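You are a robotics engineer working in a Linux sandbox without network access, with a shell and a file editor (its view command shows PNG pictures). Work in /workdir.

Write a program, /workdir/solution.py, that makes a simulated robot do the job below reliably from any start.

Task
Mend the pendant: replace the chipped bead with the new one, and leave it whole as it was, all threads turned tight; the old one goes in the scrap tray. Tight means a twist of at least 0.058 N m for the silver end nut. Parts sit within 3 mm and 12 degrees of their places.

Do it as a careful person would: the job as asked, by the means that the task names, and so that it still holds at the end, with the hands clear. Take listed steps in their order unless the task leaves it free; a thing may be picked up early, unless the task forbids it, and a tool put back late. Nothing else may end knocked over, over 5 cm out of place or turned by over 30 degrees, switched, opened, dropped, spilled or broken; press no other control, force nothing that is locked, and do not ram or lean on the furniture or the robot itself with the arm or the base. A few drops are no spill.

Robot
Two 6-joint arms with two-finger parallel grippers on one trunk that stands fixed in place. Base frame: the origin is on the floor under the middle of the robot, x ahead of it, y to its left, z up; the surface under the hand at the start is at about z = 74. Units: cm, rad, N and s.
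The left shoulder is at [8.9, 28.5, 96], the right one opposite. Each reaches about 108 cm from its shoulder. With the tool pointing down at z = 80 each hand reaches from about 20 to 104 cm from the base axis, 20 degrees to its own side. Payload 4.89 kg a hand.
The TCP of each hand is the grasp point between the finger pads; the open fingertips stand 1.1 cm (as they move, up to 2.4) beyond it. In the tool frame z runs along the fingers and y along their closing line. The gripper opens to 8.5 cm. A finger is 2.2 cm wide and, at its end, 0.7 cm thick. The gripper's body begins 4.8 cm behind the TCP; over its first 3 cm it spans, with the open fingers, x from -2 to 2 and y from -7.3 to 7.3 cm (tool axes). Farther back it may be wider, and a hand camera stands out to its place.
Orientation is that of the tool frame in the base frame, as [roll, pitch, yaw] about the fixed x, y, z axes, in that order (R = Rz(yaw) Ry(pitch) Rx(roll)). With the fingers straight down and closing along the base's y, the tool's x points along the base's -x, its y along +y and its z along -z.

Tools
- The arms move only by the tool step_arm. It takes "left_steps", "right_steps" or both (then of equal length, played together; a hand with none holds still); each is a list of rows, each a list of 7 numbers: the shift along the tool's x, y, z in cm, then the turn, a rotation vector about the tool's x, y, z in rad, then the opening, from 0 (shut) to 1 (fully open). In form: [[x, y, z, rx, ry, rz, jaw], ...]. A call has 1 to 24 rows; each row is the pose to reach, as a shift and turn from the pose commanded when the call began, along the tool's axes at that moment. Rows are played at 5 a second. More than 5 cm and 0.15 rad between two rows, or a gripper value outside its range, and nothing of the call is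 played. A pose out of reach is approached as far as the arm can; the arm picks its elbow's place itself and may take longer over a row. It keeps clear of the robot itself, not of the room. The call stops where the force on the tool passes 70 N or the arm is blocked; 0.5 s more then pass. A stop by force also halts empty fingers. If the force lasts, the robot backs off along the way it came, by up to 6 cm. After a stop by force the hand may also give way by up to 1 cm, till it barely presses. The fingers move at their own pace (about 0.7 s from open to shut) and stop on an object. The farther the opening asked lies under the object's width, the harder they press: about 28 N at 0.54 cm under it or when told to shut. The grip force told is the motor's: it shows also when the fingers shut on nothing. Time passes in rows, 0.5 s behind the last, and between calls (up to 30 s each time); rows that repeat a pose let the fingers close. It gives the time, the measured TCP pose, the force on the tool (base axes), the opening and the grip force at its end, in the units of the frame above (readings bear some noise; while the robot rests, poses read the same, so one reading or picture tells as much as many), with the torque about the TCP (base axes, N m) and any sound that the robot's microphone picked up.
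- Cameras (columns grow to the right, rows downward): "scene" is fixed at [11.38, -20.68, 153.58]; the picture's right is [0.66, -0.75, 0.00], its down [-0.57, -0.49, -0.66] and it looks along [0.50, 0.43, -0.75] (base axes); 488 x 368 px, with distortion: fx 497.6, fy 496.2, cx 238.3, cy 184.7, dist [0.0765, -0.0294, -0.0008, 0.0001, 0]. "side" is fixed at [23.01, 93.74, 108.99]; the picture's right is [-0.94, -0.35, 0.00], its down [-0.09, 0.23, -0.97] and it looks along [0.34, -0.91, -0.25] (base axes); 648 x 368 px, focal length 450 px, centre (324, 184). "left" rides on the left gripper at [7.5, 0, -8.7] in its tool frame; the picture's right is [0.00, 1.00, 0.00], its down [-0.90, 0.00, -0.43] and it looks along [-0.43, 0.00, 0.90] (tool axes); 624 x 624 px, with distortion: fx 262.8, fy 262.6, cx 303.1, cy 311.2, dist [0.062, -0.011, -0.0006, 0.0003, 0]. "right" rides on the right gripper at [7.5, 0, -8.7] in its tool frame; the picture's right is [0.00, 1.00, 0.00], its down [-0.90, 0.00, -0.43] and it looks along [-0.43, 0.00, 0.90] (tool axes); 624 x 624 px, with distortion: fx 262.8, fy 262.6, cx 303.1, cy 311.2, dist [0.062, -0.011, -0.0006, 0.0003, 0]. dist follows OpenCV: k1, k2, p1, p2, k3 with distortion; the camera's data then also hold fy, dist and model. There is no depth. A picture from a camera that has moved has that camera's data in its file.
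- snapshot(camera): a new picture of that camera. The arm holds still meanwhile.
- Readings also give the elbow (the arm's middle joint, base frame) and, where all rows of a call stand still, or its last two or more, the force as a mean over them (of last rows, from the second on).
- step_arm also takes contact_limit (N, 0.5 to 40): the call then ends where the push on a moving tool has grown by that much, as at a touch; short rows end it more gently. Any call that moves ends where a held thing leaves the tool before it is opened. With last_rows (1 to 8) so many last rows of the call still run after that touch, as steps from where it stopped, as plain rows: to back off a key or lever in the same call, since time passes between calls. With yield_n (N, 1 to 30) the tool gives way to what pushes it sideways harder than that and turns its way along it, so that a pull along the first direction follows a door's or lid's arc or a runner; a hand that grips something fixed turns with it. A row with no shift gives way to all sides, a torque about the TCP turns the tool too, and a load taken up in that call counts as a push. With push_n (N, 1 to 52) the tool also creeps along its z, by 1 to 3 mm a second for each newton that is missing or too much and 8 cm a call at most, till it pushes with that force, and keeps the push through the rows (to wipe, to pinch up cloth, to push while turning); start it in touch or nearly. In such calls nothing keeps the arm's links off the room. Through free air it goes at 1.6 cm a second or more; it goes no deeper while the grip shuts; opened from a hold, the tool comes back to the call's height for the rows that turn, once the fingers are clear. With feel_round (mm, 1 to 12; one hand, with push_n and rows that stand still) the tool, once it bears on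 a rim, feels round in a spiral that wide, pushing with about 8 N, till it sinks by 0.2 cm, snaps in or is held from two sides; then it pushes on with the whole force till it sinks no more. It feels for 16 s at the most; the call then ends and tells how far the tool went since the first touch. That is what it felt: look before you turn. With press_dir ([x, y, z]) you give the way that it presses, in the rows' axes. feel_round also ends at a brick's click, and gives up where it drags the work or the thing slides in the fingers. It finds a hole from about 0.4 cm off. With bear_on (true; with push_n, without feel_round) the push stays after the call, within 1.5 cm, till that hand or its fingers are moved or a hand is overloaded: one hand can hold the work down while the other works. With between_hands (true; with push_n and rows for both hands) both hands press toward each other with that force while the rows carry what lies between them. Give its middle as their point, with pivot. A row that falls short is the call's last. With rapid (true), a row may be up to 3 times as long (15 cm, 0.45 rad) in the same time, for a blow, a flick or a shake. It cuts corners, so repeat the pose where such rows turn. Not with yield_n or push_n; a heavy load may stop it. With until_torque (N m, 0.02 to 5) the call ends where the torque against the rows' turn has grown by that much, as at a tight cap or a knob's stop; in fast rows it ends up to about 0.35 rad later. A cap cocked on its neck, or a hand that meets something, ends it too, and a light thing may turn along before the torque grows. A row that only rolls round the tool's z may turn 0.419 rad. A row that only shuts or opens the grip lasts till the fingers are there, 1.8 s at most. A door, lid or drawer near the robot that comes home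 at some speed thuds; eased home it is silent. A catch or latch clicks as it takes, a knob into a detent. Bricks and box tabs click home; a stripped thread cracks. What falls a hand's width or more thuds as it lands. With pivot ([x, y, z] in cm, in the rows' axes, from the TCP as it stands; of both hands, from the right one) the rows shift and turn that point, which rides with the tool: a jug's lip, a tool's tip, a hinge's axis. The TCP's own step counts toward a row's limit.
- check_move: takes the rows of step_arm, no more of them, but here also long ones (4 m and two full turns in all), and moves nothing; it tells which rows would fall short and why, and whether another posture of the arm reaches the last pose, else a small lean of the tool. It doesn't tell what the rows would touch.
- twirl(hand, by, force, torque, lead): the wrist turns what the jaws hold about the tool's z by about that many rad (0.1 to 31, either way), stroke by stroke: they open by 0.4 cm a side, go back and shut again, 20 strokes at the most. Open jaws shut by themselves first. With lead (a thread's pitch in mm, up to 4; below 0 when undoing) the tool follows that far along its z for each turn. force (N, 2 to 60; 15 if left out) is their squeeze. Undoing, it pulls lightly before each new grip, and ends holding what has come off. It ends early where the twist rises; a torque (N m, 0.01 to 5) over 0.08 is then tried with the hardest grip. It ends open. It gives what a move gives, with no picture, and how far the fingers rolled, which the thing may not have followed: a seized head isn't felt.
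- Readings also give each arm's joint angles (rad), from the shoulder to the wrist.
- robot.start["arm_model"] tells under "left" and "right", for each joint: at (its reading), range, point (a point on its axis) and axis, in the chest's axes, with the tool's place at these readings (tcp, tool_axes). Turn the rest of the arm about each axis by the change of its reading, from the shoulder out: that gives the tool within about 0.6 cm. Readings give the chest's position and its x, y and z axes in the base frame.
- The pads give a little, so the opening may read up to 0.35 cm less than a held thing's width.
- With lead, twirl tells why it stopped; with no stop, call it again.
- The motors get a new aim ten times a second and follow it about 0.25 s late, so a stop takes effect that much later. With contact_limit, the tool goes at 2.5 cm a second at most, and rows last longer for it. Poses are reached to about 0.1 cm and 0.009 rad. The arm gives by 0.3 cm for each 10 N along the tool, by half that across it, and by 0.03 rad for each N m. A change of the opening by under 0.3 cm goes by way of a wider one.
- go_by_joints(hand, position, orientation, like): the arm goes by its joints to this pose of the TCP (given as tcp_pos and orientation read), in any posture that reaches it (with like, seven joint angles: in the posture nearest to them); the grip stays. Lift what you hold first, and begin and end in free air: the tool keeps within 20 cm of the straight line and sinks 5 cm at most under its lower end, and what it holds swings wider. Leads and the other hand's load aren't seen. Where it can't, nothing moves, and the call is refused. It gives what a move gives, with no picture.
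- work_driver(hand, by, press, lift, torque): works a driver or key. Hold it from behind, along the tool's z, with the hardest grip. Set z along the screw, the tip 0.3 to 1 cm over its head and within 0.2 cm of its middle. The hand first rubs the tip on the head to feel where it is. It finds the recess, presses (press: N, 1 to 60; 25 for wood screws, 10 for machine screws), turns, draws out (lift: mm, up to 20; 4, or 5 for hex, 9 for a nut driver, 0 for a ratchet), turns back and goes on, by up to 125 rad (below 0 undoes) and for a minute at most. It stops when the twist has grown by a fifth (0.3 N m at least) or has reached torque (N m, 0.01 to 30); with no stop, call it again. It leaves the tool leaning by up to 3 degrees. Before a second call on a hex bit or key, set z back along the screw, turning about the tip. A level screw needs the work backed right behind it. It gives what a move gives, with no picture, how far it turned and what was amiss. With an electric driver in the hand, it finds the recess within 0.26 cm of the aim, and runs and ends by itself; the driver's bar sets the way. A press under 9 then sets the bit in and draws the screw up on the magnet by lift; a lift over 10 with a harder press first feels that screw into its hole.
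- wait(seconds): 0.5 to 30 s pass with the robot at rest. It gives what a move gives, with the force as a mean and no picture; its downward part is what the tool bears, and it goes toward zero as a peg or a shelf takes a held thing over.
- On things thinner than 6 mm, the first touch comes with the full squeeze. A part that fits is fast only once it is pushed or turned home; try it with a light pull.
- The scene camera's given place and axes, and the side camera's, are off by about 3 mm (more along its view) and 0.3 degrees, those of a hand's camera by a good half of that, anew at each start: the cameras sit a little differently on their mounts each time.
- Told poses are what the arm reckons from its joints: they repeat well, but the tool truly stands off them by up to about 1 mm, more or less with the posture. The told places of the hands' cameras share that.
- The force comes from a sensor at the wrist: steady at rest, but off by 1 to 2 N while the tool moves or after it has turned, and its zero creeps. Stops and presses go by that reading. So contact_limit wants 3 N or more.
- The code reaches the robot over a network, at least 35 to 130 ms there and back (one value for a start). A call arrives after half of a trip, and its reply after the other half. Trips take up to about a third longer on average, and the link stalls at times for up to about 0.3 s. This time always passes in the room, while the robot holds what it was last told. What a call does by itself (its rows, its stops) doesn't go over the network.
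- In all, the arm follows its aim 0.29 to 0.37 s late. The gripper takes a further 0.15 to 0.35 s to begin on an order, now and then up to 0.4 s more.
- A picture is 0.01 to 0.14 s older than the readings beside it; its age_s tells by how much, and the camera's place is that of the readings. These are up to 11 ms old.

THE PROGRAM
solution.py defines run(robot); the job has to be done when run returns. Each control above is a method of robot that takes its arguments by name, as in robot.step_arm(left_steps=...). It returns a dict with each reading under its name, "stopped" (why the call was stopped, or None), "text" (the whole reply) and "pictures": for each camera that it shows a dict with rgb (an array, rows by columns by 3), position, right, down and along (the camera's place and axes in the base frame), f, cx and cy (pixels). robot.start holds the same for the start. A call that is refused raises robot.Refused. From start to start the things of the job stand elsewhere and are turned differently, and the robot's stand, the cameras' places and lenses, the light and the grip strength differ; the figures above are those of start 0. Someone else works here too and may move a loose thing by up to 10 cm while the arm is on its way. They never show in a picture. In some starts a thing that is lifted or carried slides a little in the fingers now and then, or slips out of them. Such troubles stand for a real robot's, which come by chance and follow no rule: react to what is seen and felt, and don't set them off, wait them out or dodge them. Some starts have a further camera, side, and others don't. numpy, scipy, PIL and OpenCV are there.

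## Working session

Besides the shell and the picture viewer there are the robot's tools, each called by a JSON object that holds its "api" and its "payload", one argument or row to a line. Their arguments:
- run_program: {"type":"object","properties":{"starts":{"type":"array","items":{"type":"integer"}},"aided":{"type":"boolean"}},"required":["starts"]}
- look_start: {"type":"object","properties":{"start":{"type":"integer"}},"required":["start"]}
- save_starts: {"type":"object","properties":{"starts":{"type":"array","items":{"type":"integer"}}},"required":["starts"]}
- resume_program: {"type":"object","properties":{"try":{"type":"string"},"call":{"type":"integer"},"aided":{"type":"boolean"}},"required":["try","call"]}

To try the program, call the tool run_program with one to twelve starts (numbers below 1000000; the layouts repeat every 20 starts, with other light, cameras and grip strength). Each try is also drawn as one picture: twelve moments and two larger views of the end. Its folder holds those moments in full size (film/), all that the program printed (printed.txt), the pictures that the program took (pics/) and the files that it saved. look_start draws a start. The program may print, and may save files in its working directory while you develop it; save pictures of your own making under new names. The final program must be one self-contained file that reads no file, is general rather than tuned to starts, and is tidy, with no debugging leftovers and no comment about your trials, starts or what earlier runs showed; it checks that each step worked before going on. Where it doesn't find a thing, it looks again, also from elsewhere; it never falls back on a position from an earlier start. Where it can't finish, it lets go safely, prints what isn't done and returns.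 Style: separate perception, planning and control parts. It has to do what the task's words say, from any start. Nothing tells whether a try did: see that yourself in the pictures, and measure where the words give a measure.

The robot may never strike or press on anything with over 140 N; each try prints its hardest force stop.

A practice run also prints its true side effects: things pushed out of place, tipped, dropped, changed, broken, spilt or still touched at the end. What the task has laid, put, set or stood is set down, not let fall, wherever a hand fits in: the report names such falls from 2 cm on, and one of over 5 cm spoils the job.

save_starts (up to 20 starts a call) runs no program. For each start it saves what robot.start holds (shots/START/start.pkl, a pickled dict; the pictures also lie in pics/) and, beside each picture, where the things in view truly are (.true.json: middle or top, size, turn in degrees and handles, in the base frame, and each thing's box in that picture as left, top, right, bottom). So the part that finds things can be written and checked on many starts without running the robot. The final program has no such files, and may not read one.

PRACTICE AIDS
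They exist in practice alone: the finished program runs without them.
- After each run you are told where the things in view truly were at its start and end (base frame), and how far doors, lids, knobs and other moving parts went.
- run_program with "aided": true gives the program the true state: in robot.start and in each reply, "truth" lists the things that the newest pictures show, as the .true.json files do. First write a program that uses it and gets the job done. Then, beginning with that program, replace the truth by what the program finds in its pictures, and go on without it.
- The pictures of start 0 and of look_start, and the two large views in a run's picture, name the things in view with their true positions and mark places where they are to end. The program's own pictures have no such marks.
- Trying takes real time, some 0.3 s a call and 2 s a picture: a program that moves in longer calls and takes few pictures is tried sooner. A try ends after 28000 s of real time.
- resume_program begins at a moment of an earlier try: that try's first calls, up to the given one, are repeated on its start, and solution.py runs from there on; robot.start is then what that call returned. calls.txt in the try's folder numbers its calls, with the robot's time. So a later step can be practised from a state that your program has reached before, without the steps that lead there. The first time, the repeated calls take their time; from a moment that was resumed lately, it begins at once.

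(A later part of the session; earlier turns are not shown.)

```bash
cd /workdir/dev && ls && wc -l main.py && sed -n 1,520p main.py
```

```text
arm.py
common.py
data.py
ed.py
lib0.py
main.py
mk.sh
per.py
t1.py
t2.py
t3.py
t4.py
t5.py
t6.py
t7.py
t8.py
t9.py
tail.py
u1.py
u2.py
u3.py
u4.py
u5.py
u6.py
vis.py
x12.py
x15.py
x16.py
1053 main.py
"""Mend the bar pendant: swap its chipped bead for the new one and tighten the end nut.

The left hand does the work and looks with its own camera. Units: cm, rad, N, base frame.
"""

from dataclasses import dataclass
from itertools import product
from typing import NamedTuple

import cv2
import numpy as np
from scipy import ndimage
from scipy.spatial.transform import Rotation

# ======================================================================================
# Geometry of the work and of the hand
# ======================================================================================

UP = np.array([0.0, 0.0, 1.0])
TABLE = 74.0
SEATS = {"red": 4.54, "orange": 5.84, "green": 7.14, "blue": 8.44, "purple": 9.74, "silver": 11.24}
PENDANT_HEIGHT = 12.1
STAND_RADIUS, STAND_HEIGHT = 2.9, 3.7
TRAY_HALF, TRAY_FLOOR, TRAY_RIM = np.array([5.0, 3.75]), 0.4, 2.2
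BOARD_HEIGHT = 1.0
SUPPORTS = np.array([0.0, TRAY_FLOOR, BOARD_HEIGHT, 1.6, STAND_HEIGHT])
LEAFLET_SLOPE = 2.0
WORK_RADIUS = 45.0
PITCH, THREAD_ANGLE = 0.05, 38.0
TIGHT_TORQUE = 0.09

FULL_GAP, WORK_GAP, STROKE_GAP = 8.5, 3.0, 2.4
TIP, PAD = 2.4, 1.1
GRIP_HEIGHT = TIP + 0.12
WRIST_SWING, YAW_LIMIT = 2.8, 1.95
TRAVEL, HIGH = TABLE + 15.5, TABLE + 30.0
TIP_LEAN = 0.6


def bead_profile(radius=0.89, half_height=0.65, corner=0.29):
    """(radius, height) points of a bead's convex section."""
    turn = np.linspace(0, np.pi / 2, 7)
    top = np.c_[radius - corner + corner * np.cos(turn), half_height - corner + corner * np.sin(turn)]
    return np.r_[top, top * [1, -1]]


def nut_profile(radius=0.74, half_height=0.83, shoulder=0.07, dome_radius=0.73):
    """(radius, height) points of the domed end nut's section, from the middle of its base to its top."""
    turn = np.linspace(0, np.pi / 2, 12)
    dome = np.c_[dome_radius * np.cos(turn), shoulder + (half_height - shoulder) * np.sin(turn)]
    return np.r_[[[0, -half_height], [radius, -half_height], [radius, shoulder - 0.05]], dome]


BEAD, NUT = bead_profile(), nut_profile()


class Pose(NamedTuple):
    """The middle of a part and the direction of its bore (toward the dome, for the nut)."""
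    centre: np.ndarray
    axis: np.ndarray = UP


class Grip(NamedTuple):
    """How the hand stands on a part; offset is the part's place across the pads."""
    yaw: float = 0.0
    lean: float = 0.0
    offset: float = 0.0


@dataclass(eq=False)
class Part:
    name: str
    colour: str
    profile: np.ndarray
    on_rod: bool = True
    pose: Pose = None

    @property
    def seat(self):
        """Height of the TCP when it holds the part in its place on the rod."""
        return TABLE + SEATS[self.colour] - self.rest(UP) + GRIP_HEIGHT

    def rest(self, axis):
        """Height of the middle above what the part stands or lies on."""
        return self.profile[:, int(abs(axis[2]) > 0.5)].max()


def at(point, height):
    return np.array([point[0], point[1], height])


def unit(vectors):
    return vectors / np.maximum(np.linalg.norm(vectors, axis=-1, keepdims=True), 1e-9)


def apart(points, point):
    """Horizontal distance."""
    return np.linalg.norm((points - point)[..., :2], axis=-1)


def wrap(angle):
    return (angle + np.pi) % (2 * np.pi) - np.pi


def level(heading):
    return np.array([np.cos(heading), np.sin(heading), 0.0])


def lattice(reach, step):
    """A level square of points round the origin, indexed by x, then y."""
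    ticks = np.arange(-reach, reach + step / 2, step)
    x, y = np.meshgrid(ticks, ticks, indexing="ij")
    return np.stack([x, y, np.zeros_like(x)], -1)


def tool_axes(yaw, lean=0.0):
    """Fingers down with the camera toward the robot, leaned to the camera's side, then yawed."""
    return Rotation.from_euler("yz", [np.pi - lean, yaw]).as_matrix()


# ======================================================================================
# Perception
# ======================================================================================

CELL = 0.25
MAT_TINT = np.array([-0.17, -0.21])
HUES = {  # hue and its tolerance in degrees, least saturation
    "red": (-16, 24, 0.22),
    "orange": (-64, 21, 0.25),
    "green": (-146, 25, 0.38),
    "blue": (110, 22, 0.25),
    "purple": (66, 20, 0.2),
}


class View:
    """One picture with its camera; mount is the camera's offset from its told place."""

    def __init__(self, picture, mount):
        self.axes = np.array([picture[key] for key in ("right", "down", "along")], float)
        self.eye = np.array(picture["position"], float) + mount @ self.axes[:2]
        self.focal = np.array([picture["f"], picture.get("fy", picture["f"])])
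        self.middle = np.array([picture["cx"], picture["cy"]])
        self.distortion = picture.get("dist", np.zeros(5))
        rgb = cv2.GaussianBlur(picture["rgb"].astype(np.float32), (0, 0), 0.7)
        self.tone = np.sqrt(rgb + 4)
        self.masks = self.colour_masks(rgb)

    @staticmethod
    def colour_masks(rgb):
        """Sorts the pixels by colour, with the green mat as the reference for the colour cast."""
        logs = np.log(rgb + 8)
        tint = logs[..., ::2] - logs[..., 1:2]
        greenish = (tint.sum(-1) < -0.15) & (tint[..., 0] < 0.03) & (rgb[..., 1] > 60)
        tint = tint - np.median(tint[greenish], axis=0) + MAT_TINT
        light = logs[..., 1] - np.median(logs[greenish, 1])
        hue, saturation = np.arctan2(tint[..., 1], tint[..., 0]), np.linalg.norm(tint, axis=-1)
        masks = {name: (abs(wrap(hue - np.radians(middle))) < np.radians(spread)) & (saturation > least)
                 for name, (middle, spread, least) in HUES.items()}
        masks["mat"] = (np.linalg.norm(tint - MAT_TINT, axis=-1) < 0.08) & (light > -0.7)
        masks["silver"] = np.clip(1.1 - saturation / 0.27, 0, 1) * (light > -0.9)
        return {name: cv2.blur(mask.astype(np.float32), (3, 3)) for name, mask in masks.items()}

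    def project(self, points):
        local = (points - self.eye) @ self.axes.T
        x, y = np.moveaxis(np.clip(local[..., :2] / np.maximum(local[..., 2:], 1e-3), -1.5, 1.5), -1, 0)
        k1, k2, p1, p2, k3 = self.distortion
        r2 = x * x + y * y
        radial = 1 + r2 * (k1 + r2 * (k2 + r2 * k3))
        bent = np.stack([x * radial + 2 * p1 * x * y + p2 * (r2 + 2 * x * x),
                         y * radial + 2 * p2 * x * y + p1 * (r2 + 2 * y * y)], -1)
        return bent * self.focal + self.middle

    def sample(self, image, points):
        pixels = self.project(points).astype(np.float32).reshape(-1, 2)
        values = cv2.remap(image, np.resize(pixels, (len(pixels) // 256 + 1, 256, 2)), None, cv2.INTER_LINEAR)
        channels = image.shape[2:]
        return values.reshape(-1, *channels)[:len(pixels)].reshape(points.shape[:-1] + channels)

    def shows(self, colour, points):
        """How surely, from 0 to 1, the picture has that colour at these points of the room."""
        return self.sample(self.masks[colour], points)

    def contrast(self, points, across):
        """Strength, from 0 to 1, of the edge between the two sides of each point."""
        step = self.sample(self.tone, points + across) - self.sample(self.tone, points - across)
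        step = np.linalg.norm(step, axis=-1)
        return step / (step + 1.5)

    def outline(self, profile, pose):
        """Points on the silhouette of a turned part, and a step of one pixel outward at each."""
        centre = pose.centre[..., None, :]
        distance = np.linalg.norm(centre - self.eye, axis=-1, keepdims=True)
        ray = (centre - self.eye) / distance
        side = unit(np.cross(self.axes[1], ray))
        turn = np.linspace(0, 2 * np.pi, 40, endpoint=False)[:, None]
        outward = np.cos(turn) * side + np.sin(turn) * np.cross(ray, side)
        normal = outward - profile[:, 0].max() / distance * ray
        along = normal @ pose.axis[:, None]
        radial = normal - along * pose.axis
        reach = np.linalg.norm(radial, axis=-1, keepdims=True) * profile[:, 0] + along * profile[:, 1]
        corner = profile[reach.argmax(-1)]
        points = centre + corner[..., :1] * unit(radial) + corner[..., 1:] * pose.axis
        return points, outward * distance / self.focal[0]


def bead_shows(view, feet, colour):
    """How surely a bead of that colour is in its seat, for a pendant standing on each of feet."""
    centres = feet + (SEATS[colour] + 0.15) * UP
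    front = unit((view.eye - centres) * [1, 1, 0])
    flanks = (centres + 0.8 * front + side * np.cross(UP, front) for side in (-0.4, 0.4))
    return np.mean([view.shows(colour, flank) for flank in flanks], axis=0)


def find_pendant(views):
    """The point of the table under the stack of coloured beads, or None."""
    feet = lattice(45, CELL).reshape(-1, 3) + [55, 10, TABLE]
    votes = [np.mean([bead_shows(view, feet, colour) for colour in ("red", "orange", "green", "purple")], 0)
             for view in views]
    score = np.sort(votes, axis=0)[-2:].mean(0)
    if score.max() < 0.6:
        return None
    return feet[(score > 0.9 * score.max()) & (apart(feet, feet[score.argmax()]) < 1.5)].mean(0)


def fit_pendant(view, foot):
    """Where one close picture puts the foot of the whole pendant."""
    seats = np.outer([SEATS[colour] for colour in ("red", "orange", "green", "purple")], UP)
    for reach, step, width in ((1.2, 0.05, 1.5), (0.06, 0.01, 1.0)):
        beads, bead_steps = view.outline(BEAD, Pose(foot + seats))
        nut, nut_steps = view.outline(NUT, Pose(foot + SEATS["silver"] * UP))
        seen = unit(bead_steps)[..., 2] < 0.03
        shifts = lattice(reach, step).reshape(-1, 1, 3)
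        score = view.contrast(np.r_[beads[seen], nut] + shifts, width * np.r_[bead_steps[seen], nut_steps])
        foot = foot + shifts[score.mean(-1).argmax(), 0]
    return foot


def calibrate(views, foot):
    """From pictures at several yaws: the pendant's foot, the camera's offset and the misfit."""
    terms, errors = [], []
    for view in views:
        seen = fit_pendant(view, foot)
        ray = unit(seen + SEATS["blue"] * UP - view.eye)
        across = np.eye(3) - np.outer(ray, ray)
        terms.append(np.c_[across[:, :2], -across @ view.axes[:2].T])
        errors.append(across @ (seen - foot))
    terms, errors = np.vstack(terms), np.concatenate(errors)
    solution = np.linalg.lstsq(terms, errors, rcond=None)[0]
    return foot + at(solution, 0), solution[2:], np.linalg.norm(terms @ solution - errors)


def pendant_stands(view, foot):
    """Whether the beads that stay on the rod are in their seats."""
    return np.mean([bead_shows(view, foot, colour) for colour in ("red", "orange", "green")]) > 0.6


def bead_match(view, colour, pose, shifts, width):
    """How well a bead's outline lies on the edge of its colour, for each shift of the pose."""
    points, steps = view.outline(BEAD, pose)
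    points = points + shifts
    agrees = view.shows(colour, points - 3 * steps) - view.shows(colour, points + 3 * steps)
    return (view.contrast(points, width * steps) * np.maximum(agrees, 0.2)).mean(-1)


def nut_surface(pose):
    """Small patches of the nut's surface: their middles, normals and areas."""
    along = np.r_[0, np.linalg.norm(np.diff(NUT, axis=0), axis=1).cumsum()]
    section = np.stack([np.interp(np.linspace(0, along[-1], 21), along, column) for column in NUT.T], -1)
    middle, tangent = (section[1:] + section[:-1]) / 2, np.diff(section, axis=0)
    turns = np.linspace(0, 2 * np.pi, 24, endpoint=False)
    spokes = Rotation.from_rotvec(np.outer(turns, pose.axis)).apply(unit(np.cross(pose.axis, [1, 0, 1])))[:, None]
    points = pose.centre + middle[:, :1] * spokes + middle[:, 1:] * pose.axis
    normals = unit(tangent[:, 1:] * spokes - tangent[:, :1] * pose.axis)
    areas = np.tile(middle[:, 0] * turns[1] * np.linalg.norm(tangent, axis=1), len(turns))
    return points.reshape(-1, 3), normals.reshape(-1, 3), areas


def nut_match(view, pose, shifts):
    """Correlation of the picture with a polished nut, which is grey only where it mirrors what is above."""
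    points, normals, areas = nut_surface(pose)
    rays = unit(points - view.eye)
    facing = -(rays * normals).sum(-1)
    seen = facing > 0
    mirrored = (rays[:, 2] + 2 * facing * normals[:, 2])[seen]
    rim, steps = view.outline(NUT, pose)
    surround = np.r_[rim + 0.1 * unit(steps), rim + 0.35 * unit(steps)]
    weights = np.r_[(areas * facing)[seen], np.full(len(surround), 0.04)]
    weights /= weights.sum()
    expected = np.r_[(1 + mirrored) / 2, np.zeros(len(surround))]
    expected -= expected @ weights
    grey = view.shows("silver", np.r_[points[seen], surround] + shifts)
    grey = grey - (grey @ weights)[:, None]
    likeness = grey @ (weights * expected) / np.sqrt((grey ** 2 @ weights + 0.02) * (expected ** 2 @ weights))
    inside = rim[::3] - 0.2 * unit(steps[::3]) + shifts
    return likeness - (view.shows("blue", inside) + view.shows("purple", inside)).mean(-1)


def slide_to_fit(views, part, pose, shifts, width=1.0):
    """The best score among the shifted poses, and that pose."""
    shifts = np.reshape(shifts, (-1, 1, 3))
    score = np.mean([nut_match(view, pose, shifts) if part.profile is NUT
                     else bead_match(view, part.colour, pose, shifts, width) for view in views], axis=0)
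    return score.max(), Pose(pose.centre + shifts[score.argmax(), 0], pose.axis)


def fit_part(views, part, guess):
    """The standing or lying pose near guess that fits the pictures best, with its score first."""
    def ranked(poses, shifts, width):
        return sorted((slide_to_fit(views, part, pose, shifts, width) for pose in poses), key=lambda fit: -fit[0])

    headings = np.arange(0, 2 * np.pi if part.profile is NUT else np.pi, np.pi / 6)
    axes = [UP] + [level(heading) for heading in headings]
    supports = TABLE + SUPPORTS[abs(TABLE + SUPPORTS + 0.75 - guess[2]) < 1.3]
    poses = [Pose(at(guess, support + part.rest(axis)), axis) for support, axis in product(supports, axes)]
    rough = ranked(poses, lattice(1.0, 0.1), 1.5)[:6]
    turns = [Rotation.from_rotvec(angle * UP) for angle in np.linspace(-0.26, 0.26, 5)]
    poses = [Pose(pose.centre, turn.apply(pose.axis)) for (_, pose), turn in product(rough, turns)]
    return ranked(poses, lattice(0.1, 0.025), 1.0)[0]


def offset_in_hand(view, part, tcp, axes):
    """How far across the pads the held part seems to be from their middle."""
    points, steps = view.outline(part.profile, Pose(tcp + (GRIP_HEIGHT - part.rest(UP)) * axes[:, 2]))
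    clear = abs(unit(steps) @ axes[:, 1]) < 0.8
    shifts = (lattice(0.8, 0.02) * [1, 0.15, 0]).reshape(-1, 1, 3)
    return shifts[view.contrast(points[clear] + shifts @ axes.T, steps[clear]).mean(-1).argmax(), 0, 0]


def behind_pendant(view, foot, points):
    """Which points the pendant hides, or may hide, in this picture."""
    cover = np.zeros(view.tone.shape[:2], np.float32)
    ends = foot + np.outer([SEATS["red"], SEATS["silver"]], UP)
    width = 2.5 * view.focal[0] / ((ends[1] - view.eye) @ view.axes[2])
    cv2.line(cover, *map(tuple, view.project(ends).round().astype(int).tolist()), 1.0, int(np.clip(width, 1, 99)))
    return view.sample(cover, points) > 0


def spot_part(views, earlier, part, foot):
    """Places where the overview pictures suggest the part, the likeliest first.

    A bead is told by its colour; the nut by being grey where the earlier pictures differ.
    """
    cells = foot + lattice(WORK_RADIUS, CELL)
    heights = np.array([0.8, 1.8, STAND_HEIGHT + 0.8])
    layers = []
    for height in heights:
        points, votes = cells + height * UP, []
        for view, before in zip(views, earlier):
            sign = view.shows(part.colour, points) * ~behind_pendant(view, foot, points)
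            if part.colour not in HUES:
                change = view.sample(view.tone, points) - before.sample(before.tone, points)
                sign = sign * (np.linalg.norm(change, axis=-1) > 1.0)
            votes.append(np.sqrt(ndimage.gaussian_filter(sign, 0.45 / CELL)))
        reach = STAND_RADIUS + 0.5 if height > STAND_HEIGHT else WORK_RADIUS
        layers.append(np.mean(votes, axis=0) * (apart(cells, foot) < reach))
    score, layer = np.max(layers, axis=0), np.argmax(layers, axis=0)
    peaks = (score == ndimage.maximum_filter(score, 9)) & (score > 0.2)
    return (cells[peaks] + np.outer(heights[layer[peaks]], UP))[np.argsort(-score[peaks])]


class Tray(NamedTuple):
    centre: np.ndarray
    axes: np.ndarray

    def inset(self, points):
        """How far inside the tray's outer edge the points are."""
        return (TRAY_HALF - abs((points - self.centre) @ self.axes)).min(-1)


def find_tray(view, foot):
    """The red scrap tray, if the picture shows all four of its sides."""
    cells = foot + lattice(WORK_RADIUS, CELL) + TRAY_RIM * UP
    red = (view.shows("red", cells) > 0.5) & ~behind_pendant(view, foot, cells)
    labels, count = ndimage.label(ndimage.binary_opening(red, np.ones((2, 2))))
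    if not count:
        return None
    largest = labels == 1 + np.bincount(labels.ravel())[1:].argmax()
    centre, size, angle = cv2.minAreaRect(cells[largest, :2].astype(np.float32))
    if abs(np.sort(size)[::-1] - 2 * TRAY_HALF).max() > 1.3:
        return None
    heading = np.radians(angle) + (np.pi / 2 if size[1] > size[0] else 0)
    return Tray(at(centre, TABLE + TRAY_FLOOR), np.c_[level(heading), level(heading + np.pi / 2)])


class Bench:
    """A map of the table round the pendant: where the mat is bare and how high the rest stands."""

    def __init__(self, views, foot):
        self.foot = foot
        self.cells = foot + lattice(WORK_RADIUS + 10, CELL)
        mat = np.max([view.shows("mat", self.cells) for view in views], axis=0)
        patches, _ = ndimage.label(~ndimage.binary_opening(mat > 0.5, np.ones((3, 3))))
        self.bare = (patches == 0) | (np.bincount(patches.ravel())[patches] * CELL ** 2 < 7)
        self.tray = None
        for view in views:
            self.notice_tray(view)
        warm = np.mean([view.shows(colour, self.cells + UP) for view in views for colour in ("red", "orange")], 0)
        warm = ndimage.grey_opening(warm > 0.2, size=12)
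        other = ~self.bare & ~warm & (apart(self.cells, foot) > 4.5) & (self.cells[..., 0] > foot[0])
        self.tall = ndimage.grey_opening(other, size=14)

    def notice_tray(self, view):
        self.tray = find_tray(view, self.foot) or self.tray

    def is_screened(self, point):
        """Whether a point is on or behind something tall, such as the leaflet with its printed beads."""
        row, column = np.round((point - self.cells[0, 0])[:2] / CELL).astype(int)
        return self.tall[:row, column].any()

    def heights(self, loose, without=None):
        """Height over the table of each cell, with the loose parts' places and without one place."""
        heights = np.where(self.bare, 0.0, BOARD_HEIGHT)
        if without is not None:
            heights[apart(self.cells, without) < 1.4] = 0.0
        if self.tray:
            inset = self.tray.inset(self.cells)
            heights = np.select([inset > 0.4, inset > 0], [TRAY_FLOOR, TRAY_RIM], heights)
        for centre in loose:
            heights[apart(self.cells, centre) < 1.0] = centre[2] + 0.9 - TABLE
        heights += self.tall * np.minimum(LEAFLET_SLOPE * CELL * self.tall.cumsum(0), HIGH - TABLE - 5)
        heights[apart(self.cells, self.foot) < STAND_RADIUS] = STAND_HEIGHT
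        return heights


# ======================================================================================
# Planning
# ======================================================================================

HAND_BOXES = np.array([  # low and high corner in tool axes: fingers, knuckles, linkage, wrist, camera
    [[-PAD, -2.3, -1.5], [PAD, 2.3, TIP]],
    [[-1.5, -4.2, -3.0], [1.5, 4.2, -0.8]],
    [[-2.0, -6.5, -8.0], [2.0, 6.5, -2.5]],
    [[-4.2, -5.0, -30.0], [4.2, 5.0, -7.5]],
    [[3.0, -2.8, -14.0], [11.5, 2.8, -7.5]],
])
ENOUGH_ROOM = 1.2


class Planner:
    """Chooses hand poses that keep clear of what the map holds."""

    def __init__(self, bench, loose, without=None):
        self.bench = bench
        self.heights = bench.heights(loose, without)
        tops = bench.cells + self.heights[..., None] * UP
        low, tall = (self.heights > 0) & ~bench.tall, bench.tall[::3, ::3]
        pendant = [bench.foot + 0.9 * level(turn) + height * UP
                   for turn in np.arange(0, 6.2, 0.52) for height in np.linspace(STAND_HEIGHT, PENDANT_HEIGHT, 15)]
        self.obstacles = np.r_[tops[low], tops[::3, ::3][tall], pendant]

    def near(self, point, floor, reach=25.0):
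        """The obstacles round a point that stand higher than floor."""
        obstacles = self.obstacles[self.obstacles[:, 2] > floor + 0.2]
        return obstacles[apart(obstacles, point) < reach]

    @staticmethod
    def room(obstacles, tcp, yaw, lean=0.0):
        """Distance from the hand to the obstacles, up to ENOUGH_ROOM; negative where they overlap."""
        local = ((obstacles - tcp) @ tool_axes(yaw, lean))[:, None]
        return np.maximum(HAND_BOXES[:, 0] - local, local - HAND_BOXES[:, 1]).max(-1).min(initial=ENOUGH_ROOM)

    def lowest_pass(self, start, goal, yaws, lowest):
        """The lowest height from lowest on at which the hand can go from start to goal as it turns."""
        obstacles = self.near((start + goal) / 2, lowest - TIP - 1.5, 15 + apart(start, goal) / 2)
        way = list(zip(np.linspace(start, goal, 16), np.linspace(*yaws, 16)))
        for height in np.arange(lowest, HIGH, 1.5):
            if all(self.room(obstacles, at(point, height), yaw) > 0.9 for point, yaw in way):
                return height
        return HIGH

    def best_grip(self, part, pose, grips):
        """The grip with the most room, the plainest of those that have enough."""
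        obstacles = self.near(pose.centre, pose.centre[2] - part.rest(pose.axis), 15)

        def merit(grip):
            room = self.room(obstacles, grip_place(part, pose, grip), grip.yaw, grip.lean)
            return room - 0.15 * abs(grip.yaw) - 2.0 * abs(grip.lean) - 0.8 * abs(grip.offset) + min(room, 0.3)

        return max(grips, key=merit)

    def pick_grip(self, part, pose):
        """Any yaw suits a standing part; a lying one is taken across its bore or by its ends."""
        if pose.axis[2] > 0.5:
            yaws = np.linspace(-1.8, 1.8, 19)
        else:
            yaws = wrap(np.arctan2(pose.axis[1], pose.axis[0]) + np.arange(2) * np.pi)
            yaws = yaws[abs(yaws) < YAW_LIMIT]
        return self.best_grip(part, pose, [Grip(*grip) for grip in product(yaws, (0, -0.2, 0.2), (0, -0.5, 0.5))])

    def can_tip(self, centre, yaw):
        """Whether the hand can swing sideways over a part on the mat, from one lean to the other."""
        obstacles = self.near(centre, TABLE)
        return abs(np.sin(yaw)) > 0.85 and centre[2] < TABLE + 1.0 and all(
            self.room(obstacles, centre - 1.8 * tool_axes(yaw, lean)[:, 2], yaw, lean) > 0.6
            for lean in np.linspace(-TIP_LEAN, TIP_LEAN, 5))

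    def free_spot(self):
        """A place on the bare mat, in front of the pendant, with room to work round it."""
        cells = self.bench.cells[::4, ::4].reshape(-1, 3)
        space = ndimage.distance_transform_edt(self.heights == 0)[::4, ::4].ravel() * CELL
        cost = apart(cells, self.bench.foot + [-9.5, 2, 0]) + 6 * np.maximum(5 - space, 0)
        choices = cells[np.argsort(cost)[:80]]
        return next((spot for spot in choices if self.can_tip(spot + 0.8 * UP, np.pi / 2)), choices[0])


def grip_place(part, pose, grip):
    """Where the TCP holds a resting part, with the fingertips just clear of what is under it."""
    sine, cosine = np.sin(grip.lean), np.cos(grip.lean)
    overlap = (part.rest(pose.axis) - (GRIP_HEIGHT - TIP) - PAD * abs(sine) + grip.offset * sine) / cosine
    return pose.centre - tool_axes(grip.yaw, grip.lean) @ [grip.offset, 0, TIP - overlap]


def tipping_grip(pose):
    """The grip on a lying part that has the wrist over the end that is to go up."""
    yaw = wrap(np.arctan2(pose.axis[1], pose.axis[0]) + np.pi)
    if abs(yaw) < YAW_LIMIT:
        return Grip(yaw, TIP_LEAN, 0.55)
    return Grip(wrap(yaw + np.pi), -TIP_LEAN, -0.55)
```

```bash
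cd /workdir/dev && sed -n 520,1053p main.py
```

```text
# ======================================================================================
# Control
# ======================================================================================

TOUCH = 4.0
LEAST_MATCH = 0.17


class Slipped(Exception):
    """The part is no longer in the fingers."""


class Stuck(Exception):
    """The job cannot go on."""


class Arm:
    """Moves one hand along straight lines and keeps track of its commanded pose."""

    def __init__(self, robot, side):
        self.robot, self.side, self.reply = robot, side, robot.start
        self.place, self.axes = self.measured()
        self.gap = min(self.read("opening"), FULL_GAP)
        self.holding = False

    def read(self, name):
        return self.reply[f"{self.side}_{name}"]

    def measured(self):
        turn = Rotation.from_euler("xyz", self.read("orientation"))
        return np.array(self.read("tcp_pos"), float), turn.as_matrix()

    @property
    def wrist(self):
        return self.read("joint angles")[-1]

    @property
    def yaw(self):
        return self.wrist + wrap(np.arctan2(-self.axes[0, 1], self.axes[1, 1]) - self.wrist)

    @property
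    def lean(self):
        return np.arcsin(-self.axes[2, 0])

    def step_to(self, place, axes):
        return np.r_[(place - self.place) @ self.axes, Rotation.from_matrix(self.axes.T @ axes).as_rotvec()]

    def advance(self, step):
        self.place = self.place + self.axes @ step[:3]
        self.axes = self.axes @ Rotation.from_rotvec(step[3:]).as_matrix()

    def play(self, steps, **limits):
        """Plays rows of steps in tool axes; returns why they were stopped, if they were."""
        rows = [[*map(float, step), self.gap / FULL_GAP] for step in steps]
        self.reply = self.robot.step_arm(**{f"{self.side}_steps": rows}, **limits)
        stop = self.reply["stopped"]
        if stop:
            self.place, self.axes = self.measured()
        else:
            # Drawing the reckoned pose toward the readings averages out the error that a stop leaves.
            self.advance(steps[-1])
            self.advance(0.3 * self.step_to(*self.measured()))
        if self.holding and ("left the tool" in str(stop) or not self.feels_part()):
            self.reply = self.robot.wait(seconds=1.5)
            self.holding = self.feels_part()
            if not self.holding:
                raise Slipped
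        return stop

    def feels_part(self):
        return 1.1 < self.read("opening") < 2.4 and self.read("finger_force") > 3

    def move(self, place=None, yaw=None, lean=None, pace=3.0, **limits):
        """Goes straight to a pose, pace cm a row; returns whether a touch ended the move early."""
        goal = np.r_[self.place if place is None else place,
                     self.yaw if yaw is None else yaw, self.lean if lean is None else lean]
        for _ in range(10):
            start = np.r_[self.place, self.yaw, self.lean]
            way = goal - start
            count = int(max(np.linalg.norm(way[:3]) / pace, np.linalg.norm(way[3:]) / 0.12)) + 1
            poses = np.linspace(start, goal, count + 1)[1:25]
            stop = self.play([self.step_to(pose[:3], tool_axes(*pose[3:])) for pose in poses], **limits)
            if not stop and count == len(poses):
                if np.linalg.norm(self.measured()[0] - goal[:3]) > 1.0:
                    break
                return False
            if stop and "left the tool" not in stop:
                if not limits:
                    break
                return True
        self.place, self.axes = self.measured()
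        raise Stuck("the arm did not get to where it was sent")

    def feel(self, place, pace=0.15):
        """Creeps toward a place until it touches something; returns whether it did."""
        return self.move(place, pace=pace, contact_limit=TOUCH)

    def open(self, gap=WORK_GAP):
        self.gap, self.holding = gap, False
        self.play(np.zeros((1, 6)))

    def close(self, gap=0.0):
        """Squeezes a part, the more lightly the wider the gap asked for."""
        self.gap = gap
        self.play(np.zeros((1, 6)))
        self.holding = True
        self.play(np.zeros((1, 6)))

    def roll_to(self, wrist):
        """Rolls the hand till its last joint reads wrist; a held nut is followed along its thread."""
        angle = self.wrist - wrist
        stroke = [0, 0, self.holding * PITCH * angle / (2 * np.pi), 0, 0, angle]
        self.play(np.linspace(np.zeros(6), stroke, int(abs(angle) / 0.41) + 2)[1:])

    def twirl(self, angle, **limits):
        """Turns the nut in short strokes with a hard grip; returns the robot's report."""
        self.reply = self.robot.twirl(hand=self.side, by=angle, lead=float(np.sign(angle)) * 10 * PITCH, **limits)
        self.place, self.axes = self.measured()
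        return self.reply["text"]


class Mender:
    """Does the job step by step and checks each step."""

    def __init__(self, robot):
        self.robot = robot
        self.arm = Arm(robot, "left")
        self.mount = np.zeros(2)
        self.foot = self.bench = None
        self.lookouts, self.first_views = [], []
        self.nut = Part("end nut", "silver", NUT)
        self.purple = Part("purple bead", "purple", BEAD)
        self.chipped = Part("chipped bead", "blue", BEAD)
        self.new = Part("new bead", "blue", BEAD, on_rod=False)
        self.steps = [
            ("find the pendant, the tray and the new bead", self.get_bearings),
            ("take off the end nut", lambda: self.persist(self.park, self.nut)),
            ("take off the purple bead", lambda: self.persist(self.park, self.purple)),
            ("put the chipped bead in the scrap tray", lambda: self.persist(self.scrap, self.chipped)),
            ("thread the new bead", lambda: self.persist(self.thread, self.new)),
            ("thread the purple bead", lambda: self.persist(self.thread, self.purple)),
            ("screw the end nut on tight", lambda: self.persist(self.screw_on, self.nut)),
        ]

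    def persist(self, action, part):
        """Repeats an action on a part until it reports success, also after the part has slipped."""
        for _ in range(8):
            try:
                if action(part):
                    return
            except Slipped:
                print(f"The {part.name} is not in the fingers; looking for it.")
                self.after_slip(part)
        raise Stuck(f"too many attempts with the {part.name}")

    # ---- getting about -----------------------------------------------------------------

    def loose_places(self, but=None):
        parts = (self.nut, self.purple, self.chipped, self.new)
        return [part.pose.centre for part in parts if part is not but and part.pose]

    def planner(self, part=None, place=None):
        return Planner(self.bench, self.loose_places(but=part), place)

    def rise(self, height=TRAVEL):
        if self.arm.place[2] < height - 0.2:
            self.arm.move(at(self.arm.place, height), pace=1.5 if self.arm.holding else 3.0)

    def go_over(self, point, yaw=0.0, lean=0.0):
        """Goes up and then across, over everything on the way."""
        arm = self.arm
        height = self.planner().lowest_pass(arm.place, point, (arm.yaw, yaw), TRAVEL)
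        self.rise(height)
        arm.move(at(point, max(height, arm.place[2] - 0.2)), yaw, lean, pace=1.5 if arm.holding else 4.0)

    def lower(self, place):
        """Comes down to a place, watching for a touch wherever things may stand."""
        if self.arm.place[2] > max(place[2], TRAVEL) + 1:
            self.arm.move(at(place, self.planner().lowest_pass(place, place, [self.arm.yaw] * 2, TRAVEL)))
        return self.arm.move(place, pace=0.5, contact_limit=TOUCH + 2)

    # ---- looking -----------------------------------------------------------------------

    def look(self):
        return View(self.robot.snapshot(camera="left")["pictures"]["left"], self.mount)

    def look_from(self, place, lean):
        self.rise(HIGH)
        self.arm.gap = FULL_GAP
        self.arm.move(at(place, HIGH), 0.0, lean, pace=4.5)
        self.arm.move(place)
        return self.look()

    def look_at_rod(self):
        self.go_over(self.foot)
        self.arm.move(at(self.foot, TRAVEL))
        return self.look()

    def add_lookout(self, place, lean):
        self.lookouts.append((place, lean))
        self.first_views.append(self.look_from(place, lean))

    def get_bearings(self):
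        idle = Arm(self.robot, "right")
        idle.move(at(idle.place, HIGH + 8))
        idle.move([40, -48, HIGH + 8], pace=4.5)
        for x, y in ((33, 22), (33, 2), (33, 42), (36, -16), (45, 25), (45, 0)):
            self.add_lookout(np.array([x, y, HIGH - 8 if x < 40 else HIGH]), 0.5)
            self.foot = find_pendant(self.first_views) if len(self.first_views) > 1 else None
            if self.foot is not None:
                break
        else:
            raise Stuck("the pendant is nowhere to be seen")
        for side in (18, -8):
            self.add_lookout(at(self.foot + [4, side, 0], HIGH), 0.0)
        self.bench = Bench(self.first_views, self.foot)
        self.aim_camera()
        self.new.pose = self.locate(self.new, self.likely_places(self.new, self.first_views))[0]

    def aim_camera(self):
        """Measures the pendant's place and the camera's offset together."""
        self.arm.gap = WORK_GAP
        for swing in (1.4, 1.1, 1.7):
            self.go_over(self.foot, -swing)
            views = []
            for yaw in (-swing, 0.0, swing):
                self.arm.move(at(self.foot, TRAVEL), yaw)
                views.append(self.look())
            self.foot, mount, misfit = calibrate(views, self.foot)
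            if misfit < 0.15:
                self.mount = mount
                for view in self.first_views:
                    view.eye += mount @ view.axes[:2]
                return
        raise Stuck("the pictures of the pendant do not agree")

    def survey(self):
        """Takes the overview pictures anew and redraws the map."""
        views = [self.look_from(*lookout) for lookout in self.lookouts]
        self.bench = Bench(views, self.foot)
        return views

    def likely_places(self, part, views):
        places = [place for place in spot_part(views, self.first_views, part, self.foot)
                  if not self.bench.is_screened(place)]
        if part is self.new and self.chipped.pose and self.bench.tray:
            twin = self.bench.tray.centre
        elif part is self.chipped and self.new.pose:
            twin = self.new.pose.centre
        else:
            return places[:4]
        return [place for place in places if apart(place, twin) > 1.5][:4]

    def examine(self, part, guess):
        """Looks closely from two sides; returns the part's pose and the pictures, or None."""
        self.go_over(guess, -1.0)
        self.arm.gap = WORK_GAP
        self.lower(at(guess, self.planner().lowest_pass(guess, guess, (-1.0, 1.0), guess[2] + 5.8)))
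        views = [self.look()]
        self.arm.move(yaw=1.0)
        views.append(self.look())
        score, pose = fit_part(views, part, guess)
        return (pose, views) if score > LEAST_MATCH else None

    def locate(self, part, guesses):
        """Finds a loose part at one of the guesses, or else wherever new overviews suggest it."""
        for attempt in range(3):
            for guess in self.likely_places(part, self.survey()) if attempt else guesses:
                found = self.examine(part, guess)
                if found:
                    return found
        raise Stuck(f"the {part.name} is nowhere to be seen")

    def after_slip(self, part):
        """Tells whether a lost part is on the rod; if not, its place is unknown."""
        near_rod = apart(self.arm.place, self.foot) < 3
        self.arm.open()
        part.pose, part.on_rod = None, False
        if not near_rod:
            return
        view = self.look_at_rod()
        if part is self.nut:
            self.arm.feel(at(self.foot, part.seat + 0.3), 0.3)
            self.arm.open(0.9)
            part.on_rod = self.arm.read("opening") > 1.2
            self.arm.open()
        else:
            part.on_rod = self.is_threaded(part, view)

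    def is_threaded(self, bead, view):
        top = self.foot + (SEATS[bead.colour] + bead.rest(UP)) * UP
        return view.shows(bead.colour, top + lattice(0.5, 0.1)).mean() > 0.25

    # ---- taking and putting ------------------------------------------------------------

    def fetch(self, part, upright=True):
        """Ends with the part in the hand; if upright, with its bore along the fingers."""
        if part.on_rod:
            self.take_off(part)
            return Pose(self.foot), Grip()
        for _ in range(8):
            part.pose, views = self.locate(part, [part.pose.centre] if part.pose else [])
            planner = self.planner(part, part.pose.centre)
            lying = part.pose.axis[2] < 0.5
            if upright and lying and planner.can_tip(part.pose.centre, tipping_grip(part.pose).yaw):
                self.stand_up(part, views)
                continue
            grip = planner.pick_grip(part, part.pose)
            if not self.pick(part, grip, views):
                continue
            if not upright or not (lying or grip.lean or grip.offset):
                return part.pose, grip
            self.put_down(part, planner.free_spot(), part.pose.axis, grip._replace(yaw=np.copysign(np.pi / 2, grip.yaw)))
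        raise Stuck(f"the {part.name} cannot be picked up")

    def pick(self, part, grip, views):
        """Grips a loose part after a last look; returns whether it was still there and in reach."""
        arm = self.arm
        back = -4.0 * tool_axes(grip.yaw, grip.lean)[:, 2]
        hover = grip_place(part, part.pose, grip) + back
        if grip.lean or abs(grip.yaw) > 1.0:
            self.go_over(hover, grip.yaw, grip.lean)
        else:
            arm.move(at(hover, arm.place[2]), grip.yaw)
        self.lower(hover)
        view = self.look()
        _, part.pose = slide_to_fit([view, *views], part, part.pose, lattice(0.2, 0.02))
        if slide_to_fit([view], part, part.pose, lattice(0.1, 0.02))[0] < LEAST_MATCH:
            return False
        place = grip_place(part, part.pose, grip)
        arm.move(place + 0.7 * back)
        if arm.feel(place, 0.3):
            arm.move(arm.place + 0.15 * UP)
            if arm.place[2] > place[2] + 0.9:
                return False
        arm.close()
        return True

    def put_down(self, part, spot, axis=UP, grip=Grip()):
        """Sets the held part on a surface by feel and lets go."""
        arm = self.arm
        pose = Pose(spot + part.rest(axis) * UP, axis)
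        place = grip_place(part, pose, grip)
        self.go_over(place, grip.yaw, grip.lean)
        if not self.lower(place + 0.8 * UP):
            arm.feel(place - 0.7 * UP)
        if arm.place[2] > place[2] + 1.2:
            return False
        self.release()
        part.pose = pose
        return True

    def release(self):
        self.arm.open()
        self.arm.move(self.arm.place - 4.0 * self.arm.axes[:, 2], pace=1.5)

    def stand_up(self, part, views):
        """Grips a lying part with the hand leaned one way and sets it down leaned the other way."""
        arm, grip = self.arm, tipping_grip(part.pose)
        if not self.pick(part, grip, views):
            return
        held = (part.pose.centre - arm.place) @ arm.axes
        lifted = part.pose.centre + 1.3 * UP
        for lean in np.linspace(grip.lean, -grip.lean, 3):
            arm.move(lifted - tool_axes(grip.yaw, lean) @ held, lean=lean, pace=0.5)
        arm.feel(arm.place - 1.5 * UP)
        arm.move(arm.place + 0.1 * UP)
        self.release()

    def park(self, part):
        pose, grip = self.fetch(part, upright=False)
        self.put_aside(part, pose.axis, grip)
        return True

    def put_aside(self, part, axis=UP, grip=Grip()):
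        """Puts the held part on a spot of the mat that a fresh picture shows to be bare."""
        taken = self.loose_places(but=part)
        for _ in range(6):
            spot = Planner(self.bench, taken).free_spot()
            self.go_over(spot)
            bare = self.look().shows("mat", spot + lattice(2.5, CELL)).mean() > 0.95
            if bare and self.put_down(part, spot, axis, grip._replace(yaw=0.0)):
                return
            taken.append(spot + UP)
        raise Stuck(f"there is no free place for the {part.name}")

    def go_to_tray(self):
        """Goes over the tray, following it if it has been moved."""
        for yaw in (0.0, 0.0, 0.9, -0.9, 1.8, -1.8):
            expected = self.bench.tray.centre if self.bench.tray else self.foot
            self.go_over(expected, yaw)
            tray = find_tray(self.look(), self.foot)
            self.bench.tray = tray or self.bench.tray
            if tray and apart(tray.centre, expected) < 2:
                return tray
        raise Stuck("the scrap tray is nowhere to be seen")

    def scrap(self, bead):
        pose, grip = self.fetch(bead, upright=False)
        tray = self.go_to_tray()
        target = Pose(tray.centre + bead.rest(pose.axis) * UP, pose.axis)
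        grips = [grip._replace(yaw=yaw) for yaw in np.linspace(-1.8, 1.8, 19)]
        if not self.put_down(bead, tray.centre, pose.axis, self.planner(bead).best_grip(bead, target, grips)):
            self.put_aside(bead, pose.axis, grip)
            return False
        view = self.look()
        around = target.centre + 1.7 * np.array([level(turn) for turn in np.arange(0, 6.2, 0.3)])
        return (view.shows("blue", target.centre + lattice(0.8, 0.1)).mean() > 0.15
                and view.shows("red", around).mean() > 0.4)

    # ---- work on the rod ---------------------------------------------------------------

    def take_off(self, part):
        arm = self.arm
        self.go_over(self.foot)
        arm.gap = WORK_GAP
        self.lower(at(self.foot, part.seat))
        if part is self.nut:
            self.unscrew()
        else:
            arm.close()
        part.on_rod = False
        arm.move(at(self.foot, TRAVEL), pace=0.8)

    def stroke(self, direction, turned, gap=0.0):
        """One full swing of the wrist on a nut that is so many rad from tight; direction 1 tightens."""
        arm = self.arm
        arm.open(STROKE_GAP)
        arm.roll_to(direction * WRIST_SWING)
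        arm.move(at(self.foot, self.nut.seat + PITCH * min(turned, THREAD_ANGLE) / (2 * np.pi)), lean=0.0)
        arm.close(gap)
        arm.roll_to(-direction * WRIST_SWING)

    def unscrew(self):
        """Undoes the nut until a small lift brings it up without the pendant."""
        arm = self.arm
        arm.twirl(-1.5, force=60)
        for turned in np.arange(1.5, 2 * THREAD_ANGLE, 2 * WRIST_SWING):
            self.stroke(-1, turned)
            if turned + 2 * WRIST_SWING > THREAD_ANGLE + 2:
                down = arm.place
                arm.move(down + 0.9 * UP, pace=0.3)
                if pendant_stands(self.look(), self.foot):
                    return
                arm.feel(down)
        raise Stuck("the end nut does not come off")

    def bring_to_rod(self, part):
        """Fetches a part; returns the point over which the TCP has it on the rod's line, or None."""
        self.fetch(part)
        view = self.look_at_rod()
        if not pendant_stands(view, self.foot):
            raise Stuck("the pendant is not upright in its stand")
        offset = offset_in_hand(view, part, *self.arm.measured())
        if abs(offset) > (0.2 if part is self.nut else 0.35):
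            self.put_aside(part)
            return None
        # A slide along the fingers looks the same as one across them, so only half is trusted.
        return self.foot - 0.5 * offset * self.arm.axes[:, 0]

    def thread(self, bead):
        """Feels the bead onto the rod's tip and leads it down to its seat."""
        arm = self.arm
        if bead.on_rod:
            return True
        aim = self.bring_to_rod(bead)
        if aim is None:
            return False
        above = TABLE + SEATS["silver"] + GRIP_HEIGHT + 0.5
        for shift in ((0, 0), (0.17, 0), (-0.17, 0), (0, 0.17), (0, -0.17), (0.32, 0), (-0.32, 0)):
            line = aim + at(shift, 0)
            arm.move(at(line, above), pace=0.5)
            arm.feel(at(line, bead.seat - 0.5))
            if arm.place[2] < bead.seat + 1.0:
                arm.open()
                bead.pose, bead.on_rod = None, self.is_threaded(bead, self.look_at_rod())
                return bead.on_rod
            arm.move(at(line, above + 0.5), pace=0.5)
        self.put_aside(bead)
        return False

    def screw_on(self, nut):
        """Starts the nut, runs it down with a light grip and tightens it to the torque."""
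        arm = self.arm
        if not nut.on_rod:
            if self.bring_to_rod(nut) is None:
                return False
            arm.roll_to(WRIST_SWING)
            arm.move(at(self.foot, nut.seat + 1.2), lean=0.0, pace=0.5)
            arm.feel(at(self.foot, nut.seat - 0.3), 0.1)
            if arm.place[2] > nut.seat + 0.55:
                self.put_aside(nut)
                return False
            nut.pose, nut.on_rod = None, True
            arm.roll_to(-WRIST_SWING)
        for turned in np.arange(THREAD_ANGLE - 2 * WRIST_SWING, 2 * WRIST_SWING, -2 * WRIST_SWING):
            self.stroke(1, turned, gap=0.9)
        for _ in range(4):
            arm.open(STROKE_GAP)
            arm.move(at(self.foot, nut.seat), 0.0, 0.0)
            if "rose to the torque" in arm.twirl(8.0, force=45, torque=TIGHT_TORQUE):
                arm.open()
                return True
        arm.open()
        self.park(nut)
        return False

    def withdraw(self):
        """Sets down whatever is still in the hand and takes the hand clear."""
        arm = self.arm
        if arm.holding and not (apart(arm.place, self.foot) < 1 and arm.place[2] < TRAVEL - 2):
            spot = self.planner().free_spot()
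            self.go_over(spot)
            self.lower(spot + TIP * UP)
        arm.open()
        self.rise(HIGH)


def run(robot):
    mender = Mender(robot)
    for index, (_, step) in enumerate(mender.steps):
        try:
            step()
        except (Stuck, robot.Refused) as trouble:
            print(f"Stopped: {trouble}. Not done: {'; '.join(name for name, _ in mender.steps[index:])}.")
            break
    else:
        print("The pendant is mended and the chipped bead is in the scrap tray.")
    try:
        mender.withdraw()
    except (Stuck, Slipped, robot.Refused):
        print("The hand could not be taken clear.")
```

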